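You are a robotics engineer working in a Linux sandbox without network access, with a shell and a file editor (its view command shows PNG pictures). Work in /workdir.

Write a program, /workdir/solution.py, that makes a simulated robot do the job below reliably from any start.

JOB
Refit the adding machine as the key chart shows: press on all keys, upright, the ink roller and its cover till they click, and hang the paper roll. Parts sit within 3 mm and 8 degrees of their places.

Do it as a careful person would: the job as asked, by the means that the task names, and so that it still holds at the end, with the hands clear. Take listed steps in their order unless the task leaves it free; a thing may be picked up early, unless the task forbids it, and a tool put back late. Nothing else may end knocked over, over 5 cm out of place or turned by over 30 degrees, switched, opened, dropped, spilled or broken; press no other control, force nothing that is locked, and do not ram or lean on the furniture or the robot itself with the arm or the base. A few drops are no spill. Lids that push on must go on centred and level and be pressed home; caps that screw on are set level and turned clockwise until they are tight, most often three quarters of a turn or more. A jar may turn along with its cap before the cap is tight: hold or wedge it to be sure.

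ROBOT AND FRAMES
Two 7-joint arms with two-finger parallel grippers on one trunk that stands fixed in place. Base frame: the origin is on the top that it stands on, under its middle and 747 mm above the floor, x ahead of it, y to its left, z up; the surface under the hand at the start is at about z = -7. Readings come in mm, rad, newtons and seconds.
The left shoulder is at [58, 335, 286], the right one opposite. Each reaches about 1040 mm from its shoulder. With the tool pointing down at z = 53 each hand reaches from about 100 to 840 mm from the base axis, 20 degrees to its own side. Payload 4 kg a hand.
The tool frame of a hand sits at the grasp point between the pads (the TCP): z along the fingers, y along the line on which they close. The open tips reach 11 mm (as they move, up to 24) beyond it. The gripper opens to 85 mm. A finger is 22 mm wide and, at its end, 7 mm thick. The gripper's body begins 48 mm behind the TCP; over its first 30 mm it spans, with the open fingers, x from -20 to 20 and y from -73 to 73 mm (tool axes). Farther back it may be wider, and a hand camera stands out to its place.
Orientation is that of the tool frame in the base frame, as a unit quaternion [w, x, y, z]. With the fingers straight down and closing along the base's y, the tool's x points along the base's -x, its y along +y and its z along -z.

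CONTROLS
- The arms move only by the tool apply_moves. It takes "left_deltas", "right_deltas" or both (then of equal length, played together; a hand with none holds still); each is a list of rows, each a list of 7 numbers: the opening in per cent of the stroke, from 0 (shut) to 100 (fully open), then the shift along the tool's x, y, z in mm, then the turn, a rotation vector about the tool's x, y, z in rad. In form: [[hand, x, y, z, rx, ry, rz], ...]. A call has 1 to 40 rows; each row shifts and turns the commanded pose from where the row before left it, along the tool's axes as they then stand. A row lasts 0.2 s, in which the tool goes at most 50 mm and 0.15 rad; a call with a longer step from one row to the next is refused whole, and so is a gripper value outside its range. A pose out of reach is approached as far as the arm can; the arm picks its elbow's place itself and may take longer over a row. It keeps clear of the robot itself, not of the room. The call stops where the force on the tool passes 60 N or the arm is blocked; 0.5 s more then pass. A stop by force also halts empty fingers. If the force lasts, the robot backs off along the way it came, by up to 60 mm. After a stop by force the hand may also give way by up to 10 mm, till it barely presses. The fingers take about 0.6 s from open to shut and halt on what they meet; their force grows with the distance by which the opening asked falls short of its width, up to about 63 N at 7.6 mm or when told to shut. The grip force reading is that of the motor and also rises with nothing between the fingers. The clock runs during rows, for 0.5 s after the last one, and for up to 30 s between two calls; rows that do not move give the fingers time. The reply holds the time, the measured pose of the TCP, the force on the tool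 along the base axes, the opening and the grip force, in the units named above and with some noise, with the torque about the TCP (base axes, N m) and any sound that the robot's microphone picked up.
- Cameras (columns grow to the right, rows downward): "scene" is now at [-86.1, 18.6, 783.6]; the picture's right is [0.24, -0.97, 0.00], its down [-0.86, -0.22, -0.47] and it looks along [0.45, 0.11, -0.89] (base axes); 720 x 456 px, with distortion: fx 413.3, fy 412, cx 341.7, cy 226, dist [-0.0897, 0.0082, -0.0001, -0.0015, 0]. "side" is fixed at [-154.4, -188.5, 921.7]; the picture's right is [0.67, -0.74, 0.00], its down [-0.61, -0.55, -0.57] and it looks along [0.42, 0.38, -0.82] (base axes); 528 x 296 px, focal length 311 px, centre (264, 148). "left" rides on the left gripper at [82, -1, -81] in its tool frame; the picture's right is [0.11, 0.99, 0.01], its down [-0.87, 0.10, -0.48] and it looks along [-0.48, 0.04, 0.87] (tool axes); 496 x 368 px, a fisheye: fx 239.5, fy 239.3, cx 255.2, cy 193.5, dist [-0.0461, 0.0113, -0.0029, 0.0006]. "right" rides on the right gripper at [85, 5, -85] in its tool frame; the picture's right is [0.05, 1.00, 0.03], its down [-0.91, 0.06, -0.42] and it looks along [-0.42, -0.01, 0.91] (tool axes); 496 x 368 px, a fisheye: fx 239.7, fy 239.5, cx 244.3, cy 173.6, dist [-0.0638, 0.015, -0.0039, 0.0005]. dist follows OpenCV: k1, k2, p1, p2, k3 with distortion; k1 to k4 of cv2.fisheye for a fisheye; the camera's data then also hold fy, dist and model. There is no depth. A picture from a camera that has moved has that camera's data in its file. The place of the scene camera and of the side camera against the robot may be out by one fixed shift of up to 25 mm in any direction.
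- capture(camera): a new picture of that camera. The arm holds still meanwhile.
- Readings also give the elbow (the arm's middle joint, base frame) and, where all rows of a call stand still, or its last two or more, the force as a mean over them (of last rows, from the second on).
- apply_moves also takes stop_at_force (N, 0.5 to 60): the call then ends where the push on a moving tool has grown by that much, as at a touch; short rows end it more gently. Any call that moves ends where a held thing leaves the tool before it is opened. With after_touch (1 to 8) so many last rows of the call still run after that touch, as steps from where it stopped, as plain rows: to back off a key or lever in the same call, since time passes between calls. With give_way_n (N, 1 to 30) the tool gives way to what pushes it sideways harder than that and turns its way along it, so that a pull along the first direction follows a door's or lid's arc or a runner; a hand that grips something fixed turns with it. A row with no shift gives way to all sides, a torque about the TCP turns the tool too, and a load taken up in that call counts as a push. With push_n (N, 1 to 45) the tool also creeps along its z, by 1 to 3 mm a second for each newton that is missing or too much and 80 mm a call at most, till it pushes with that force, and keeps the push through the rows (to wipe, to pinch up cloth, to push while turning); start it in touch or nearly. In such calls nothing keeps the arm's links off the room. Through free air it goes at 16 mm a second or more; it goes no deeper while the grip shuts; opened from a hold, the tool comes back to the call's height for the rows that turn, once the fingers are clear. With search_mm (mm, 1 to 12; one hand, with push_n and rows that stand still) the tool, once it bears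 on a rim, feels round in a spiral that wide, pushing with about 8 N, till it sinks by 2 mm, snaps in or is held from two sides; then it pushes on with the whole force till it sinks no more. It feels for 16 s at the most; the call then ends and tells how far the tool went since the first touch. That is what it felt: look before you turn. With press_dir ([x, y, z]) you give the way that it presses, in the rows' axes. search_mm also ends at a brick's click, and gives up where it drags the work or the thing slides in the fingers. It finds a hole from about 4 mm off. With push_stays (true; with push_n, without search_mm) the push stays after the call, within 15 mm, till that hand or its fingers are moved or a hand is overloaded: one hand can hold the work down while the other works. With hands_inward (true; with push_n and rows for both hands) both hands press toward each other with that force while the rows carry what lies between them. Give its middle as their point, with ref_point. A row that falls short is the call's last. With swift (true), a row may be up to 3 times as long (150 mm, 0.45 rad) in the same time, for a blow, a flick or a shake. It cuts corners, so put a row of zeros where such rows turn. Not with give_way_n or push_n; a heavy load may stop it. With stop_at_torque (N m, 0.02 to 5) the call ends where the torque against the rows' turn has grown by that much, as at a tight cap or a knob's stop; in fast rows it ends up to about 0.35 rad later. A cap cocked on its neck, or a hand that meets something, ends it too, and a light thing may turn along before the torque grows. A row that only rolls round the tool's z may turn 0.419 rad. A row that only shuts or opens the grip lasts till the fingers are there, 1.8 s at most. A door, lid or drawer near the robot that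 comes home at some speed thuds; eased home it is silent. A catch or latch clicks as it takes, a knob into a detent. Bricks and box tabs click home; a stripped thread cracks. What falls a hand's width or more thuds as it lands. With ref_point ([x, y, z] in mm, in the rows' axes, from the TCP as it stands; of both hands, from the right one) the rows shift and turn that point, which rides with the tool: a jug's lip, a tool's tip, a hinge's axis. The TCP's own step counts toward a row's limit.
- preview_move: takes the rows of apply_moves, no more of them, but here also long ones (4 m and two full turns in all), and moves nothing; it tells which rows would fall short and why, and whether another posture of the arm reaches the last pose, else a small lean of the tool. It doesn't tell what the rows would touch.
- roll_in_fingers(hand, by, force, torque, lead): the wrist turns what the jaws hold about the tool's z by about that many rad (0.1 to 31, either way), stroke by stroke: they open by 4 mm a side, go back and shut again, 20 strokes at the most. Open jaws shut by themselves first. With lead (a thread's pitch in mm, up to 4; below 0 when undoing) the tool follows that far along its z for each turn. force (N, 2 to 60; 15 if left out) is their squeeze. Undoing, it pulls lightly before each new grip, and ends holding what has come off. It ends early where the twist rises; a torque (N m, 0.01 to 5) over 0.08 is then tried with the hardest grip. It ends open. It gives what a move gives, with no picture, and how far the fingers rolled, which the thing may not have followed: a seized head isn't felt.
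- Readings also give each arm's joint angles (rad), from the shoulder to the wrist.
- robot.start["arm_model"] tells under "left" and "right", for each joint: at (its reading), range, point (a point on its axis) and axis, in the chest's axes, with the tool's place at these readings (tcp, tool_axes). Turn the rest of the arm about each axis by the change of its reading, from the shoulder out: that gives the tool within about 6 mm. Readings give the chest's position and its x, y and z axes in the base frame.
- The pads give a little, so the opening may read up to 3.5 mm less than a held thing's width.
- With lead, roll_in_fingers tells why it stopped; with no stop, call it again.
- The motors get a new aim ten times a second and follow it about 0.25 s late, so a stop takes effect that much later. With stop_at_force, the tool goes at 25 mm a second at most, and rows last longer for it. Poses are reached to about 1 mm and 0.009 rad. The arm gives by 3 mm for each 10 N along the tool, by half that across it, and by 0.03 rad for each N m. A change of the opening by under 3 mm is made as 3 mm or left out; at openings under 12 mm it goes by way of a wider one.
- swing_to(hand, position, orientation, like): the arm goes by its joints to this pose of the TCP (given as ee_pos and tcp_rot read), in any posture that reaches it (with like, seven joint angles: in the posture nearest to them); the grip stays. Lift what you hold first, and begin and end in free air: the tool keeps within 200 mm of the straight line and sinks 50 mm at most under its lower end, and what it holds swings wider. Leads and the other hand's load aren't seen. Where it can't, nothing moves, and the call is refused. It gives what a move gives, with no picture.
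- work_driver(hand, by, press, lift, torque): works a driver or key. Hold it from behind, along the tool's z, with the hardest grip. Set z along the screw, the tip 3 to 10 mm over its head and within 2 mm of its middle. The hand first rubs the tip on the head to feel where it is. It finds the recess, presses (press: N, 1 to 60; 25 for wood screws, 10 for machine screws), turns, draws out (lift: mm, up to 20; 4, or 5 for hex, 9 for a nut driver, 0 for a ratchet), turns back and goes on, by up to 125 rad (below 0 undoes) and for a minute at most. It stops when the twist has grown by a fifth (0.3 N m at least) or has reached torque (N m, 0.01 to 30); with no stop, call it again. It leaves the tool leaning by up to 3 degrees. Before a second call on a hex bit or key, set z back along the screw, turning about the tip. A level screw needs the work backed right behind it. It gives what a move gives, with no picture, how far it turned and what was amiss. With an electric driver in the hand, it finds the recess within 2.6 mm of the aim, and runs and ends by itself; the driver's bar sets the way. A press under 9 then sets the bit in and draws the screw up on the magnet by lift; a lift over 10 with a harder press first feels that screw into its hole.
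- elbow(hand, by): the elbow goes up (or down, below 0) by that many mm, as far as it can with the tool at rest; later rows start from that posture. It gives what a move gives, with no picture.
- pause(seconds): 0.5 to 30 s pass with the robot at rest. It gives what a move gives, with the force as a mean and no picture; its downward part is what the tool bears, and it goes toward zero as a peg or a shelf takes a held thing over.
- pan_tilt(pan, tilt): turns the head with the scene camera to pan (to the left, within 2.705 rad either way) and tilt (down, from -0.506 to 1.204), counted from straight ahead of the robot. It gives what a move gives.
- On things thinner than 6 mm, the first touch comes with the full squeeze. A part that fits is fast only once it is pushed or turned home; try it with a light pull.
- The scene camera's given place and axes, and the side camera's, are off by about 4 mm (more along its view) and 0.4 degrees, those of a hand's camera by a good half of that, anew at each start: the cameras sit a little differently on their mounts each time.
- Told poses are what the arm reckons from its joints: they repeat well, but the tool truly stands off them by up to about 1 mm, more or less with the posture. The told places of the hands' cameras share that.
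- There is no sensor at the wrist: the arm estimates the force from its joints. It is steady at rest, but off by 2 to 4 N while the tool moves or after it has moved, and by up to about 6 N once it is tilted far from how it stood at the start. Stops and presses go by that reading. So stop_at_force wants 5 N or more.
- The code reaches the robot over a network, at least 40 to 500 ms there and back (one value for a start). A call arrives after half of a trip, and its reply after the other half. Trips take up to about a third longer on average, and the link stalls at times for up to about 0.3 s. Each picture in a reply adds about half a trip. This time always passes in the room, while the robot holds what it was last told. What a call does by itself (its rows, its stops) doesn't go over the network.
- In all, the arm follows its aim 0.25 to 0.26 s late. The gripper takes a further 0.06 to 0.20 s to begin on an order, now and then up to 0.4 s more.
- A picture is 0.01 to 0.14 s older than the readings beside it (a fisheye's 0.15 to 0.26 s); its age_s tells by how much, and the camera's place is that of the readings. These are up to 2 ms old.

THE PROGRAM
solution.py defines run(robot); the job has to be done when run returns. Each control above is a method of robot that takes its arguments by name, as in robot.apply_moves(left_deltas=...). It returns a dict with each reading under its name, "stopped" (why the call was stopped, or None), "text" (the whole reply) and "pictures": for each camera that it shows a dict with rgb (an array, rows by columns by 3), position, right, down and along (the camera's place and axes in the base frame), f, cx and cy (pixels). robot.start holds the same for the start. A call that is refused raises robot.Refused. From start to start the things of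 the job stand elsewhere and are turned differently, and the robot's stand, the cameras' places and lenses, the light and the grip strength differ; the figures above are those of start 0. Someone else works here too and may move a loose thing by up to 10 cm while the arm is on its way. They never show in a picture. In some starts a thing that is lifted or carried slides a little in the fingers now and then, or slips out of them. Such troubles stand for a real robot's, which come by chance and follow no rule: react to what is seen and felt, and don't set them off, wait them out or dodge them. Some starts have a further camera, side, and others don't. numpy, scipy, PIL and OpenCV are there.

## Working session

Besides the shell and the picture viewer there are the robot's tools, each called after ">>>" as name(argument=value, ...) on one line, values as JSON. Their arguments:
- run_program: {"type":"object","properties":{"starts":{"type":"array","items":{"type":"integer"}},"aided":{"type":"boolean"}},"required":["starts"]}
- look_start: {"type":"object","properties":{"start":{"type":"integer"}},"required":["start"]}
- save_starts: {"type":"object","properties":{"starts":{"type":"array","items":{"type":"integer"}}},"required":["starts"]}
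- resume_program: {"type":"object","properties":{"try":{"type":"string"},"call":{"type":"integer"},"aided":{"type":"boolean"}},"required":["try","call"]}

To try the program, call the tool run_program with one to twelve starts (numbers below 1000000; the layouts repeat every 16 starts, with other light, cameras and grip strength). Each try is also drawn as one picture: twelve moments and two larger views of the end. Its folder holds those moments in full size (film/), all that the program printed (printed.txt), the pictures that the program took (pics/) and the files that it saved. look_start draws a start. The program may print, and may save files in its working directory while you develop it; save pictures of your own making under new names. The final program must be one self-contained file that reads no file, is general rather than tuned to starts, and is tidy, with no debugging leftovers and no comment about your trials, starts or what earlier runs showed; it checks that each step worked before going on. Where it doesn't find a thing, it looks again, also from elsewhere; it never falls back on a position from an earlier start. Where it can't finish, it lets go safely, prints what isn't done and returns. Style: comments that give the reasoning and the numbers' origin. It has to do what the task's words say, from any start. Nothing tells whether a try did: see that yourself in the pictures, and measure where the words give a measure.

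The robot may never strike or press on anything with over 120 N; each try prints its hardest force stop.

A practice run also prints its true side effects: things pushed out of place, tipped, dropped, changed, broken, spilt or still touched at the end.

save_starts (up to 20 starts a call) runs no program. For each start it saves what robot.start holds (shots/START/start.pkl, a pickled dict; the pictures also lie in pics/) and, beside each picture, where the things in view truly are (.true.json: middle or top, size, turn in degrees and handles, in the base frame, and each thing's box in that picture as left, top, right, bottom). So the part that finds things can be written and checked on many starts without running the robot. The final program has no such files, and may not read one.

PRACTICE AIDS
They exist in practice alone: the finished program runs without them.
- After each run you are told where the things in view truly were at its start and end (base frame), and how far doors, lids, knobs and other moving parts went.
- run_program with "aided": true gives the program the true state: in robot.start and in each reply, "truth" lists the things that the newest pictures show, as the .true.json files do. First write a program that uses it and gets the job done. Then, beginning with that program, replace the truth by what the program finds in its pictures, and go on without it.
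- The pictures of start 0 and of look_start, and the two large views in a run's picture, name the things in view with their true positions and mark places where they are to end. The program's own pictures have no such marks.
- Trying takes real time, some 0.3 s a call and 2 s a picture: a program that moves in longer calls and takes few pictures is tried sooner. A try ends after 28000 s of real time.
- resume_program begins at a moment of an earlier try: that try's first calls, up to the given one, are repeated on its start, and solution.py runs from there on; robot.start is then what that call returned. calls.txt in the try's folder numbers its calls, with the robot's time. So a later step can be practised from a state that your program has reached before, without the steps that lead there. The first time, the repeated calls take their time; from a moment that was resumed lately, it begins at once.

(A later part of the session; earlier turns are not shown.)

```bash
cd /workdir && ls && cat build.sh && wc -l src/*.py && cat src/a_base.py src/b_arm.py
```

```text
build.sh
cal.pkl
collect.py
dev.py
devtail.py
ex_lib.py
geo.py
mont.py
pics
runs
shots
sight.pkl
solution.py
src
src_old1
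src_old2
start0
t1.py
t10.py
t11.py
t12.py
t13.py
t14.py
t15.py
t16.py
t17.py
t18.py
t19.py
t2.py
t20.py
t21.py
t22.py
t23.py
t3.py
t30.py
t31.py
t32.py
t33.py
t34.py
t35.py
t36.py
t37.py
t38.py
t4.py
t5.py
t6.py
t7.py
t8.py
t9.py
tops.pkl
v
x0.pkl
#!/bin/sh
# ./build.sh dev | final
cd /workdir
if [ "$1" = final ]; then cat src/*.py | grep -v '#DEV' | sed 's/\bsay(/print(/' > solution.py; else cat src/*.py devtail.py $2 > solution.py; fi
python -c "import solution" && wc -l solution.py
   156 src/a_base.py
   170 src/b_arm.py
   162 src/c_edges.py
   183 src/d_machine.py
   226 src/e_fit.py
   334 src/f_parts.py
    64 src/g_chart.py
   136 src/h_desk.py
   315 src/i_hands.py
   420 src/j_job.py
  2166 total
import collections
import copy
import functools
import itertools
import math

import cv2
import numpy as np
from numpy.lib.stride_tricks import sliding_window_view
from scipy.ndimage import gaussian_filter1d, map_coordinates
from scipy.optimize import least_squares, linear_sum_assignment
from scipy.spatial.transform import Rotation

# ----------------------------------------------------------------------------
# Geometry. Lengths are in mm, angles in rad, poses are 4 x 4 matrices.
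# ----------------------------------------------------------------------------
X, Y, Z = np.eye(3)
DEG = math.pi / 180
FINGERS_DOWN = np.diag([1.0, -1.0, -1.0])   # tool axes: camera toward +x, fingers down


def turn(vector):
    return cv2.Rodrigues(np.asarray(vector, float))[0]


def turn_of(matrix):
    return Rotation.from_matrix(matrix).as_rotvec()


def pose(position=(0, 0, 0), rotation=np.eye(3)):
    result = np.eye(4)
    result[:3, :3], result[:3, 3] = rotation, position
    return result


def inverse(frame):
    return pose(-frame[:3, :3].T @ frame[:3, 3], frame[:3, :3].T)


def place(frame, points):
    """Points given in a frame, expressed in that frame's parent."""
    return np.asarray(points, float) @ frame[:3, :3].T + frame[:3, 3]


def shifted(frame, shift):
    return pose(frame[:3, 3] + shift, frame[:3, :3])


def norm(vectors):
    return np.linalg.norm(vectors, axis=-1)


def unit(vectors):
    return vectors / (norm(vectors)[..., None] + 1e-12)


def wrap(angle):
    return (angle + math.pi) % (2 * math.pi) - math.pi


def heading(vector):
    return math.atan2(vector[1], vector[0])


def angle_about(axis, start, end):
    return math.atan2(np.cross(start, end) @ axis, start @ end)


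def swing_between(start, end):
    """The shortest rotation vector that takes one unit vector to another."""
    axis = np.cross(start, end)
    if norm(axis) < 1e-6 and start @ end < 0:
        return math.pi * unit(np.cross(start, [1.0, 0.3, 0.1]))
    return unit(axis) * math.atan2(norm(axis), start @ end)


def gap_between(a, b):
    """Distance and angle between two poses."""
    return norm(a[:3, 3] - b[:3, 3]), norm(turn_of(a[:3, :3].T @ b[:3, :3]))


class Setback(Exception):
    """A step did not work; the caller may look again and retry."""


class Missing(Setback):
    """A part is not where it was expected."""


class Lost(Setback):
    """A part has left the hand without being home."""


# ----------------------------------------------------------------------------
# Pictures
# ----------------------------------------------------------------------------
class View:
    """One picture with its lens and the pose of its camera."""

    def __init__(self, picture):
        self.rgb = np.asarray(picture["rgb"], np.float32)
        axes = np.column_stack([picture["right"], picture["down"], picture["along"]])
        self.camera = pose(picture["position"], Rotation.from_matrix(axes).as_matrix())
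        self.focal = np.array([picture["f"], picture.get("fy", picture["f"])])
        self.centre = np.array([picture["cx"], picture["cy"]])
        self.dist = np.array(picture.get("dist", np.zeros(5)), float)
        self.fisheye = picture.get("model") == "fisheye"
        self.tool = self.gap = self.tints = None    # of the hand that carries the camera

    @property
    def eye(self):
        return self.camera[:3, 3]

    def project(self, points):
        q = (np.asarray(points, float) - self.eye) @ self.camera[:3, :3]
        k = self.dist
        if self.fisheye:
            r = np.hypot(q[..., 0], q[..., 1]) + 1e-9
            angle = np.arctan2(r, q[..., 2])
            flat = q[..., :2] * (angle * self._stretch(angle) / r)[..., None]
        else:
            x, y = np.moveaxis(np.clip(q[..., :2] / np.maximum(q[..., 2:], 1), -1.5, 1.5), -1, 0)
            r2 = x * x + y * y
            gain = 1 + r2 * (k[0] + r2 * (k[1] + r2 * k[4]))
            flat = np.stack([x * gain + 2 * k[2] * x * y + k[3] * (r2 + 2 * x * x),
                             y * gain + 2 * k[3] * x * y + k[2] * (r2 + 2 * y * y)], -1)
        return flat * self.focal + self.centre

    def _stretch(self, angle):
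        a2, k = angle * angle, self.dist
        return 1 + a2 * (k[0] + a2 * (k[1] + a2 * (k[2] + a2 * k[3])))

    def rays(self, pixels):
        flat = (np.asarray(pixels, float) - self.centre) / self.focal
        if self.fisheye:
            angle = radius = norm(flat)[..., None] + 1e-9
            for _ in range(7):
                angle = radius / self._stretch(angle)
            q = np.concatenate([flat * np.sin(angle) / radius, np.cos(angle)], -1)
        else:
            flat = cv2.undistortPoints(flat.reshape(-1, 1, 2), np.eye(3), self.dist).reshape(flat.shape)
            q = unit(np.concatenate([flat, np.ones_like(flat[..., :1])], -1))
        return q @ self.camera[:3, :3].T

    def sample(self, points):
        """The colours seen at an array (rows, columns, 3) of points."""
        pixels = self.project(points).astype(np.float32)
        return cv2.remap(self.rgb, pixels[..., 0], pixels[..., 1], cv2.INTER_CUBIC,
                         borderMode=cv2.BORDER_REPLICATE)


def plane_grid(frame, width, height, step):
    """Points of a frame's x-y plane, laid out as a picture with x right and y up."""
    across = (np.arange(width) - (width - 1) / 2) * step
    up = ((height - 1) / 2 - np.arange(height)) * step
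    return frame[:3, 3] + across[None, :, None] * frame[:3, 0] + up[:, None, None] * frame[:3, 1]


# ----------------------------------------------------------------------------
# Arms
# ----------------------------------------------------------------------------
STROKE = 85.0
TOUCH = 8.0     # N; the force reading wanders by up to 4 N while the tool moves


class Arm:
    """One arm with its gripper and hand camera."""

    def __init__(self, robot, side):
        self.robot, self.side = robot, side
        self.reply = robot.start
        model = robot.start["arm_model"][side]
        joints = np.array(model["point"]) + robot.start["chest position"]
        self.shoulder = np.array([joints[0, 0], joints[0, 1], joints[1, 2]])
        self.upper, self.fore = norm(joints[3] - joints[1]), norm(joints[5] - joints[3])
        self.hand = norm(np.array(model["tcp"]) - model["point"][5])
        self.sense = np.sign(model["axis"][0][2])   # the arms count their twists oppositely
        self.limits = np.array(model["range"])[:, 1]
        self.opening = STROKE
        self.clicks = 0
        self.told_mount = inverse(self.tool) @ View(self._picture()).camera
        self.mount = self.told_mount
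        self.tints = None       # see Machine.tints; known once the camera is calibrated

    @property
    def tool(self):
        w, x, y, z = self.reply[self.side + "_tcp_rot"]
        return pose(self.reply[self.side + "_ee_pos"], Rotation.from_quat([x, y, z, w]).as_matrix())

    @property
    def force(self):
        return np.array(self.reply[self.side + "_contact_force"])

    @property
    def gap(self):
        return self.reply[self.side + "_finger_gap"]

    @property
    def joints(self):
        return np.array(self.reply[self.side + "_joint angles"])

    @property
    def swivel(self):
        """How far the elbow has swung from straight up, about the line from the shoulder to the wrist."""
        line = unit(self.tool[:3, 3] - self.hand * self.tool[:3, 2] - self.shoulder)
        elbow = np.array(self.reply[self.side + "_elbow"]) - self.shoulder
        return angle_about(line, np.cross(line, Z), np.cross(line, elbow))

    def _picture(self):
        return self.robot.capture(camera=self.side)["pictures"][self.side]

    def _take(self, reply):
        self.reply = reply
        self.clicks += any(sound in str(reply.get("heard")) for sound in ("snap", "click"))

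    def rest(self, seconds=0.5):
        self._take(self.robot.pause(seconds=seconds))

    def look(self):
        view = View(self._picture())
        view.tool, view.gap, view.tints = view.camera @ inverse(self.told_mount), self.gap, self.tints
        view.camera = view.tool @ self.mount
        return view

    def posture(self, tool):
        """The joint angles for a tool pose with the elbow straight up, or None if it is out of reach."""
        reach = tool[:3, 3] - self.hand * tool[:3, 2] - self.shoulder
        length = norm(reach)
        bend = (length ** 2 - self.upper ** 2 - self.fore ** 2) / (2 * self.upper * self.fore)
        if not math.cos(self.limits[3] - 0.02) < bend < math.cos(0.35) or norm(reach[:2]) < 150:
            return None
        normal = turn(Z * heading(reach)) @ Y
        lift = math.acos((self.upper + self.fore * bend) / length)
        upper = turn(-normal * lift) @ unit(reach)
        fore = unit(reach - self.upper * upper)
        hinge = unit(np.cross(fore, tool[:3, 2]))
        angles = np.array([self.sense * heading(reach), angle_about(normal, Z, upper), 0, math.acos(bend),
                           -self.sense * angle_about(fore, normal, hinge), angle_about(hinge, fore, tool[:3, 2]),
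                           -self.sense * angle_about(tool[:3, 2], -hinge, tool[:3, 1])])
        return angles if np.all(np.abs(angles[4:]) < self.limits[4:] - 0.2) else None

    def polar(self, tool, joints):
        """Bearing, radius, height, lean (two numbers) and roll of a pose, as seen from the shoulder.

        The roll is 0 with the camera outward, and is counted the way that the last joint has to turn.
        """
        offset = tool[:3, 3] - self.shoulder
        rotation = turn(-Z * heading(offset)) @ tool[:3, :3]
        lean = swing_between(-Z, rotation[:, 2])
        twist = self.sense * joints[6]
        roll = twist + wrap(heading(turn(-lean) @ rotation[:, 0]) - twist)
        return np.array([heading(offset), norm(offset[:2]), tool[2, 3], lean[0], lean[1], roll])

    def from_polar(self, values):
        bearing, radius, height, lean_x, lean_y, roll = values
        outward = turn(Z * bearing)
        position = self.shoulder * [1, 1, 0] + radius * outward[:, 0] + height * Z
        return pose(position, outward @ turn([lean_x, lean_y, 0]) @ turn(Z * roll) @ FINGERS_DOWN)

    def route(self, goal, height):
        """Poses that lead up to a height, round the shoulder and down to a goal."""
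        start, end = self.polar(self.tool, self.joints), self.polar(goal, self.posture(goal))
        start[2], end[2] = max(height, start[2]), max(height, end[2])
        change = end - start
        length = math.hypot(change[0] * max(start[1], end[1]), change[1], change[2])
        count = max(1, math.ceil(max(length / 42, (abs(change[0] + change[5]) + norm(change[3:5])) / 0.135)))
        return [self.from_polar(start + change * k / count) for k in range(count + 1)] + [goal]

    def rows(self, poses, step=45.0):
        """Rows for apply_moves through some poses. They count from the measured pose, so errors do not add up."""
        rows, at = [], self.tool
        for goal in poses:
            shift, rotation = goal[:3, 3] - at[:3, 3], turn_of(at[:3, :3].T @ goal[:3, :3])
            count = max(1, math.ceil(max(norm(shift) / step, norm(rotation) / 0.14)))
            for index in range(count):
                axes = at[:3, :3] @ turn(rotation * index / count)
                rows.append([100 * self.opening / STROKE, *(shift @ axes / count), *(rotation / count)])
            at = goal
        return [[float(value) for value in row] for row in rows]

    def move(self, poses, step=45.0, still=2, **options):
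        """Goes through some poses and stands still for some rows. Tells whether it got there without a stop."""
        rows = self.rows(list(poses) + [poses[-1]] * still, step)
        for first in range(0, len(rows), 40):
            self._take(self.robot.apply_moves(**{self.side + "_deltas": rows[first:first + 40]}, **options))
            if self.reply["stopped"]:
                return False
        return True

    def follow(self, route):
        """Goes along a route through free air. The elbow creeps sideways on the way, so it is raised now and then."""
        for first in range(0, len(route), 15):
            if not self.move(route[first:first + 15]):
                raise Setback(self.reply["stopped"])
            if abs(self.swivel) > 0.17:
                self._take(self.robot.elbow(hand=self.side, by=300))

    def can_follow(self, poses):
        """Asks the robot, which also knows where the arm would meet its own body."""
        rows = self.rows(poses[::-1][::math.ceil(len(poses) / 12)][::-1], 1000)
        return len(rows) > 40 or "every row" in self.robot.preview_move(**{self.side + "_deltas": rows})["text"]

    def reach(self, goal, tolerance=2.0):
        """Moves straight to a pose through free air, and corrects what the motors leave over."""
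        for _ in range(4):
            distance, angle = gap_between(self.tool, goal)
            if distance < tolerance and angle < max(0.012, tolerance / 100):
                return
            if not self.move([goal]):
                raise Setback(self.reply["stopped"])
        if gap_between(self.tool, goal)[0] > tolerance + 1.5 or gap_between(self.tool, goal)[1] > 0.05:
            raise Setback(f"the {self.side} arm fell short of a pose")

    def feel(self, goal, force=TOUCH, step=3.0):
        """Moves slowly toward a pose. Tells whether it met something on the way."""
        return not self.move([goal], step, still=0, stop_at_force=force)

    def grip(self, opening):
        self.opening = float(np.clip(opening, 0, STROKE))
        self.move([self.tool], still=1)

    def unfold(self, goal):
        """Swings to a pose in the posture with the elbow up, which later moves then keep."""
        x, y, z, w = Rotation.from_matrix(goal[:3, :3]).as_quat().tolist()
        self._take(self.robot.swing_to(hand=self.side, position=goal[:3, 3].tolist(), orientation=[w, x, y, z],
                                       like=self.posture(goal).tolist()))
```

```bash
cd /workdir && cat src/c_edges.py src/d_machine.py
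```

```text
# ----------------------------------------------------------------------------
# Edges: known shapes are laid over a picture and drawn to the edges found there
# ----------------------------------------------------------------------------
FINGER_WIDTH, FINGER_THICKNESS = 22.0, 6.6
BRIGHTER, DARKER = np.ones(3) / 3, -np.ones(3) / 3   # how a shape differs from its surroundings


def tip_reach(gap):
    """How far the fingertips end beyond the TCP. They swing on 57 mm links: 10.5 mm open, 23.7 at a key's width."""
    return math.sqrt(57.15 ** 2 - (gap / 2 - 5.7) ** 2) - 33.3


class Box:
    """A box round the origin of its frame, with edges rounded by a radius."""

    def __init__(self, frame, size, radius=0.0):
        self.frame, self.half, self.radius = frame, np.asarray(size, float) / 2, radius

    def grown(self, margin):
        return Box(self.frame, 2 * (self.half + margin))

    def corners(self):
        return place(self.frame, self.half * list(itertools.product((-1, 1), repeat=3)))

    def distance(self, points):
        """Signed distance of points from the surface, below 0 inside."""
        excess = np.abs(place(inverse(self.frame), points)) - self.half + self.radius
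        return norm(np.maximum(excess, 0)) + np.minimum(excess.max(-1), 0) - self.radius

    def hides(self, eye, points):
        """Whether the box lies between the eye and each point."""
        back = inverse(self.frame)
        start = place(back, eye)
        way = place(back, points) - start + 1e-9
        low, high = (-self.half - start) / way, (self.half - start) / way
        enter, leave = np.minimum(low, high).max(-1), np.maximum(low, high).min(-1)
        return (enter < leave) & (enter < 1) & (leave > 0)

    def outline(self, eye, spacing, foot=True):
        """Points on the silhouette seen from the eye, and its outward normals there."""
        eye = place(inverse(self.frame), eye)
        core = self.half - self.radius
        points, normals = [np.zeros((0, 3))], [np.zeros((0, 3))]
        for along, (i, j) in enumerate([(1, 2), (0, 2), (0, 1)]):
            for a, b in itertools.product((-1, 1), repeat=2):
                # An edge is on the silhouette where just one of its two faces looks at the eye.
                if (a * eye[i] > self.half[i]) == (b * eye[j] > self.half[j]) or (j == 2 and b < 0 and not foot):
                    continue
                count = max(2, round(2 * core[along] / spacing))
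                edge = np.zeros((count, 3))
                edge[:, along] = core[along] * ((2 * np.arange(count) + 1) / count - 1) * 0.9
                edge[:, i], edge[:, j] = a * core[i], b * core[j]
                normal = unit(np.cross(np.eye(3)[along], edge[0] - eye))
                normal *= np.sign(a * normal[i] + b * normal[j])
                points.append(edge + self.radius * normal)
                normals.append(np.tile(normal, (count, 1)))
        return place(self.frame, np.vstack(points)), np.vstack(normals) @ self.frame[:3, :3].T

    def rim(self, eye, spacing):
        """Points round the top face, and the normals that lead away from it in the picture."""
        eye = place(inverse(self.frame), eye)
        # On a rounded edge the shade changes most half way round the rounding.
        half = self.half - self.radius * (1 - math.sqrt(0.5))
        points, normals = [], []
        for (along, across), sign in itertools.product([(0, 1), (1, 0)], (-1, 1)):
            count = max(2, round(2 * half[along] / spacing))
            edge = np.tile(half * [sign, sign, 1], (count, 1))
            edge[:, along] = (half[along] - 1.2) * ((2 * np.arange(count) + 1) / count - 1)
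            normal = unit(np.cross(np.eye(3)[along], edge[0] - eye))
            points.append(edge)
            normals.append(np.tile(normal * np.sign(sign * normal[across]), (count, 1)))
        return place(self.frame, np.vstack(points)), np.vstack(normals) @ self.frame[:3, :3].T


def spanning(frame, xs, ys, zs):
    """The box between two values along each axis of a frame."""
    ends = np.array([xs, ys, zs], float)
    return Box(frame @ pose(ends.mean(1)), np.ptp(ends, axis=1))


def hand_boxes(tool, gap):
    """Each finger's tip, pad, link and knuckle, and the gripper's body."""
    tip, boxes = tip_reach(gap), []
    for side in (-1, 1):
        pad = side * gap / 2
        boxes += [spanning(tool, (-11, 11), (pad, pad + side * FINGER_THICKNESS), (tip - 5, tip)),
                  spanning(tool, (-11, 11), (pad, pad + side * 13), (tip - 38, tip - 5)),
                  spanning(tool, (-19, 19), (pad, pad + side * 27), (tip - 54, tip - 38)),
                  spanning(tool, (-20, 20), (side * min(gap / 2, 25), side * (58 + gap / 5.6)), (-48, tip - 54))]
    return boxes + [spanning(tool, (-24, 24), (-73, 73), (-78, -48))]


def visible(view, points, blockers=()):
    """Which points are inside the picture and not hidden by the hand or the given boxes."""
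    pixels = view.project(points)
    rows, columns = view.rgb.shape[:2]
    seen = np.all((pixels > 3) & (pixels < [columns - 4, rows - 4]), -1)
    if view.fisheye:
        seen &= norm(pixels - view.centre) < 235    # the lens draws a circle of about 245 px
    if view.tool is not None:
        blockers = [*blockers, *(box.grown(1.0) for box in hand_boxes(view.tool, view.gap))]
    for box in blockers:
        seen &= ~box.hides(view.eye, points)
    return seen


class Edges:
    """Edges found in one view. Each is a plane through the camera on which a point of the model has to lie."""

    def __init__(self, view, frame, scale, shapes, reach):
        """shapes: (points, outward normals, colour weights, least contrast) in the base frame."""
        points, normals = np.vstack([s[0] for s in shapes]), np.vstack([s[1] for s in shapes])
        colours = np.vstack([np.broadcast_to(s[2], s[0].shape) for s in shapes])
        least = np.concatenate([np.full(len(s[0]), s[3]) for s in shapes])
        if not len(points):
            raise Setback("none of the edges sought is in view")
        step = 0.2
        offsets = np.arange(-reach - 3 * step, reach + 3.5 * step, step)
        along = np.cross(normals, unit(points - view.eye))
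        lines = points[:, None] + normals[:, None] * offsets[None, :, None]
        colour = np.mean([view.sample(lines + k * along[:, None]) for k in (-0.6, 0, 0.6)], 0)
        slope = -gaussian_filter1d(np.einsum("ijk,ik->ij", colour, colours), 1.5, order=1, axis=1, mode="nearest") / step
        peak = slope[:, 3:-3].argmax(1) + 3
        before, at, after = (slope[np.arange(len(peak)), peak + k] for k in (-1, 0, 1))
        found = (at > least) & (at >= before) & (at >= after)
        offset = offsets[peak] + step * (after - before) / (2 * np.maximum(2 * at - before - after, 1e-6))
        planes = unit(np.cross(points + normals * offset[:, None] - view.eye, along))
        # Edges that run along the model's x and those along its y are counted apart.
        runs = np.abs(along @ frame[:3, :2]).argmax(1)
        self.view, self.sought, self.runs = view, np.bincount(runs, minlength=2), runs[found]
        self.points = place(inverse(frame), points[found]) / scale
        self.planes = planes[found] @ view.camera[:3, :3]

    def misfit(self, frame, scale=1.0, camera=None):
        relative = inverse(self.view.camera if camera is None else camera) @ frame
        return np.sum(place(relative, self.points * scale) * self.planes, 1)

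    def support(self, frame, scale, tolerance=0.6):
        """The share of the edges sought that agree with a pose, for the direction in which fewer do."""
        agreeing = self.runs[np.abs(self.misfit(frame, scale)) < tolerance]
        return np.min(np.bincount(agreeing, minlength=2) / (self.sought + 4))


def nudged(frame, change):
    """A frame shifted by change[:3] and turned about its origin by change[3:], both in its parent's axes."""
    return pose(frame[:3, 3] + change[:3], turn(change[3:6]) @ frame[:3, :3])


def solve(misfit, spreads, tolerance):
    """The changes that make a misfit least. Each is expected within its spread; outliers count for little."""
    spreads = np.asarray(spreads, float)
    values = np.zeros(len(spreads))
    start = misfit(values)
    slopes = np.column_stack([(misfit(spreads * 1e-3 * e) - start) / 1e-3 for e in np.eye(len(spreads))])
    for index in range(12):
        errors = misfit(values * spreads)
        width = tolerance * max(1.0, 3.0 - 0.4 * index)
        weighted = slopes.T / (1 + (errors / width) ** 2) ** 2 / tolerance ** 2
        values -= np.linalg.solve(weighted @ slopes + np.eye(len(values)), weighted @ errors + values)
    return values * spreads


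# ----------------------------------------------------------------------------
# The adding machine
# ----------------------------------------------------------------------------
# Its shape at scale 1, triangulated with the hand cameras. The frame lies on the table under the
# middle stem of the top row, x to the user's right and y toward the display. The machine and all
# its parts share one scale, which is measured along with the pose.
PITCH = 25.0
STEM_TOP = 40.3
# Column and row of each stem; the long keys span two cells.
STEMS = [(c, r) for r in range(3) for c in range(5) if r < 2 or c < 3] + [(3, 2.5), (4, 2.5), (0.5, 3), (2, 3)]
# Boxes as: y of the middle, height of the top, size, rounding.
SHAPES = {
    "deck": (17.0, 29.0, (159.7, 223.7, 29.0), 3.0),
    "hump": (77.5, 45.1, (159.7, 114.8, 45.1), 3.0),
    "display": (43.0, 47.3, (112.2, 22.3, 1.0), 0.0),
    "plinth": (96.0, 51.4, (78.0, 42.0, 6.3), 0.0),
    "peg": (96.0, 60.4, (12.1, 6.1, 9.0), 0.0),
    "forks": (160.2, 82.0, (72.0, 28.0, 50.0), 0.0),
}


class Machine:
    """Where the machine stands, how large it is, and which parts are on it."""
    MIDDLE, EXTENT = Z * STEM_TOP, 280     # of the area that a sketch of it covers

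    def __init__(self, frame=np.eye(4), scale=1.0):
        self.frame, self.scale = frame, scale
        self.fitted = {}        # part: its pose in the machine's frame

    def box(self, x, y, top, size, radius=0.0):
        middle = self.scale * np.array([x, y, top - size[2] / 2])
        return Box(self.frame @ pose(middle), self.scale * np.array(size), self.scale * radius)

    def shape(self, name):
        return self.box(0, *SHAPES[name])

    def part_boxes(self):
        return [part.box(self.frame @ seat) for part, seat in self.fitted.items()]

    def stems(self):
        return [self.box((column - 2) * PITCH, -row * PITCH, STEM_TOP, (6.0, 6.0, 10.0)) for column, row in STEMS]

    def shades(self):
        """The boxes that make up the machine, from the bottom up, with the grey levels that they show."""
        body = [(self.shape(name), level) for name, level in
                (("deck", 65), ("hump", 65), ("display", 130), ("plinth", 45), ("peg", 150))]
        plates = [(self.box((c - 2) * PITCH, -r * PITCH, 31.0, (13.0, 13.0, 2.0)), 40) for c, r in STEMS]
        stems = [(self.box((c - 2) * PITCH, -r * PITCH, STEM_TOP, (6.0, 6.0, 2.0)), 170) for c, r in STEMS]
        return body + plates + stems + [(box, 150) for box in self.part_boxes()]

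    def edges(self, view, reach, blockers=()):
        """The machine's edges in a view: the pale stems, peg and display, and the dark body against the table."""
        deck, hump = self.shape("deck"), self.shape("hump")
        pale = [stem.rim(view.eye, 3) for stem in self.stems()]
        pale += [self.shape("display").rim(view.eye, 6), self.shape("peg").rim(view.eye, 3)]
        points, normals = (np.vstack(both) for both in zip(*pale))
        blockers = [*blockers, *(box.grown(1) for box in self.part_boxes())]
        seen = visible(view, points, [hump, *blockers])
        shapes = [(points[seen], normals[seen], BRIGHTER, 12)]
        for body in (deck, hump):
            points, normals = body.outline(view.eye, 6, foot=False)
            seen = visible(view, points + 2 * normals, [deck, hump, *blockers])
            seen &= visible(view, points - 2 * normals, blockers)
            shapes.append((points[seen], normals[seen], DARKER, 10))
        return Edges(view, self.frame, self.scale, shapes, reach)

    def tints(self, views):
        """The hues that a camera gives to the white stems, and the warmth above theirs from which a thing is wood."""
        stems = np.array([stem.frame[:3, 3] + Z * stem.half[2] for stem in self.stems()])
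        desk = place(self.frame, self.scale * np.array([[x, y, 0] for x in (-105, 105) for y in range(-120, 130, 5)]))
        body = [self.shape("deck"), self.shape("hump")]
        white, wood = (np.vstack([hues(view.sample(points[None])[0])[visible(view, points, body)] for view in views])
                       for points in (stems, desk))
        white = np.median(white, 0)
        return white, np.clip((np.percentile(wood[:, 0], 30) - white[0]) / 2, 0.05, 0.12)

    def track(self, view, blockers=(), reaches=(2.5, 1.5, 1.0), rescale=0.0, rise=0.5):
        """Draws the pose to one view. Returns the share of the edges that then agree."""
        for reach in reaches:
            edges = self.edges(view, reach, blockers)
            change = solve(lambda c: edges.misfit(nudged(self.frame, c), self.scale + c[6]),
                           [5, 5, rise, 0, 0, 0.1, rescale], reach / 3)
            self.frame, self.scale = nudged(self.frame, change), self.scale + change[6]
        return edges.support(self.frame, self.scale)

    def seek(self, view, span, play, scales, blockers=()):
        """The machine as a view shows it, within a span and an angle of its present pose."""
        angles = heading(self.frame[:3, 0]) + np.arange(-play, play + 1e-3, 2.5 * DEG)
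        return spot(self, view, self.frame[:3, 3], span, angles, scales, 2.0, blockers)[1]


def brightness(rgb):
    return np.log(np.maximum(rgb.max(-1), 0) + 20).astype(np.float32)


def band(image, fine, coarse):
    return cv2.GaussianBlur(image, (0, 0), fine) - cv2.GaussianBlur(image, (0, 0), coarse)


def sketch(boxes, eye, centre, size, step):
    """Boxes in flat grey levels, as the eye sees them on a level plane round a centre."""
    canvas = np.full((3 * size, 3 * size), 130, np.float32)
    for box, level in boxes:
        corners = box.corners()
        flat = eye + (corners - eye) * ((centre[2] - eye[2]) / (corners[:, 2:] - eye[2])) - centre
        pixels = flat[:, :2] * [3 / step, -3 / step] + (3 * size - 1) / 2
        cv2.fillConvexPoly(canvas, cv2.convexHull(np.round(pixels).astype(np.int32)), level)
    return cv2.resize(canvas, (size, size), interpolation=cv2.INTER_AREA)[..., None]


def spot(model, view, around, span, headings, scales, step, blockers=()):
    """Slides sketches of the machine or the chart over a view. Returns the best correlation and a copy so posed."""
    size, side = int(model.EXTENT / step), int((model.EXTENT + 2 * span) / step)
    centre = around + model.MIDDLE
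    grid = plane_grid(pose(centre), side, side, step)
    picture = band(brightness(view.sample(grid)), 0.7, 5)
    picture *= cv2.erode(visible(view, grid, blockers).astype(np.uint8), np.ones((5, 5), np.uint8))
    best = (-1.0, None)
    for angle, scale in itertools.product(headings, scales):
        thing = copy.copy(model)
        thing.frame, thing.scale = pose(around, turn(Z * angle)), scale
        drawn = band(brightness(sketch(thing.shades(), view.eye, centre, size, step)), 0.9, 5)
        _, score, _, (column, row) = cv2.minMaxLoc(cv2.matchTemplate(picture, drawn, cv2.TM_CCOEFF_NORMED))
        if score > best[0]:
            middle = (side - size) / 2
            thing.frame = shifted(thing.frame, step * np.array([column - middle, middle - row, 0]))
            best = (score, thing)
    return best


def finger_edges(view, reach):
    """The silhouettes of the open fingertips, whose places in the tool frame are known."""
    tip, shapes = tip_reach(STROKE), []
    for side in (-1, 1):
        pad = Box(view.tool @ pose([0, side * (STROKE + FINGER_THICKNESS) / 2, tip - 10]),
                  (FINGER_WIDTH, FINGER_THICKNESS, 20))
        points, normals = pad.outline(view.eye, 1.2)
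        _, y, z = place(inverse(view.tool), points).T
        # A finger's back thickens 5 mm above its tip, and the pad goes on above the part modelled.
        free = np.where(np.abs(y) > STROKE / 2 + 0.1, z > tip - 6, z > tip - 19.5)
        shapes.append((points[free], normals[free], DARKER, 15))
    return Edges(view, view.tool, 1.0, shapes, reach)


def calibrate(machine, machine_views, finger_views):
    """Fits the machine and one hand camera's mount together. Returns the mount.

    The fingers fix where the camera sits; the machine, seen from several sides, fixes how it is turned.
    """
    mount = inverse(finger_views[0].tool) @ finger_views[0].camera
    # Until height and scale are known, each view needs a fit of its own to find the right edges.
    on_machine = []
    for view in machine_views:
        alone = machine.seek(view, 45, 5 * DEG, (0.9, 0.95, 1.0, 1.05, 1.1))
        if alone.track(view, reaches=(3, 3, 2, 1), rescale=0.1, rise=0) > 0.45:
            on_machine.append(alone.edges(view, 1.0))
            machine.frame, machine.scale = alone.frame, alone.scale
    if len(on_machine) < 3:
        raise Setback("the machine was not seen clearly from three places")
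    for reach in (4.5, 3.0, 1.5, 1.0):
        on_fingers = [finger_edges(view, reach) for view in finger_views]

        def misfit(change):
            new_mount, frame = nudged(mount, change[7:13]), nudged(machine.frame, change)
            errors = [e.misfit(np.eye(4), 1.0, new_mount) for e in on_fingers]
            for edges, sag in zip(on_machine, change[13:].reshape(-1, 3)):
                camera = shifted(edges.view.tool, sag) @ new_mount
                errors.append(edges.misfit(frame, machine.scale + change[6], camera))
            return np.concatenate(errors)

        # The true tool stands up to 1 mm off the told one, differently in each posture.
        spreads = [5, 5, 10, 0, 0, 0.1, 0.1] + [3] * 3 + [0.005] * 3 + [0.2] * 3 * len(on_machine)
        change = solve(misfit, spreads, reach / 3)
        mount = nudged(mount, change[7:13])
        machine.frame, machine.scale = nudged(machine.frame, change), machine.scale + change[6]
        for view in {*machine_views, *finger_views}:
            view.camera = view.tool @ mount
    calibrate.debug = np.array([e.support(machine.frame, machine.scale, 1.2) for e in on_machine] + [e.support(e.view.tool, 1) for e in on_fingers])  #DEV
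    if min(edges.support(machine.frame, machine.scale, 1.2) for edges in on_machine) < 0.4:
        raise Setback("the machine moved while it was being measured")
    return mount
```

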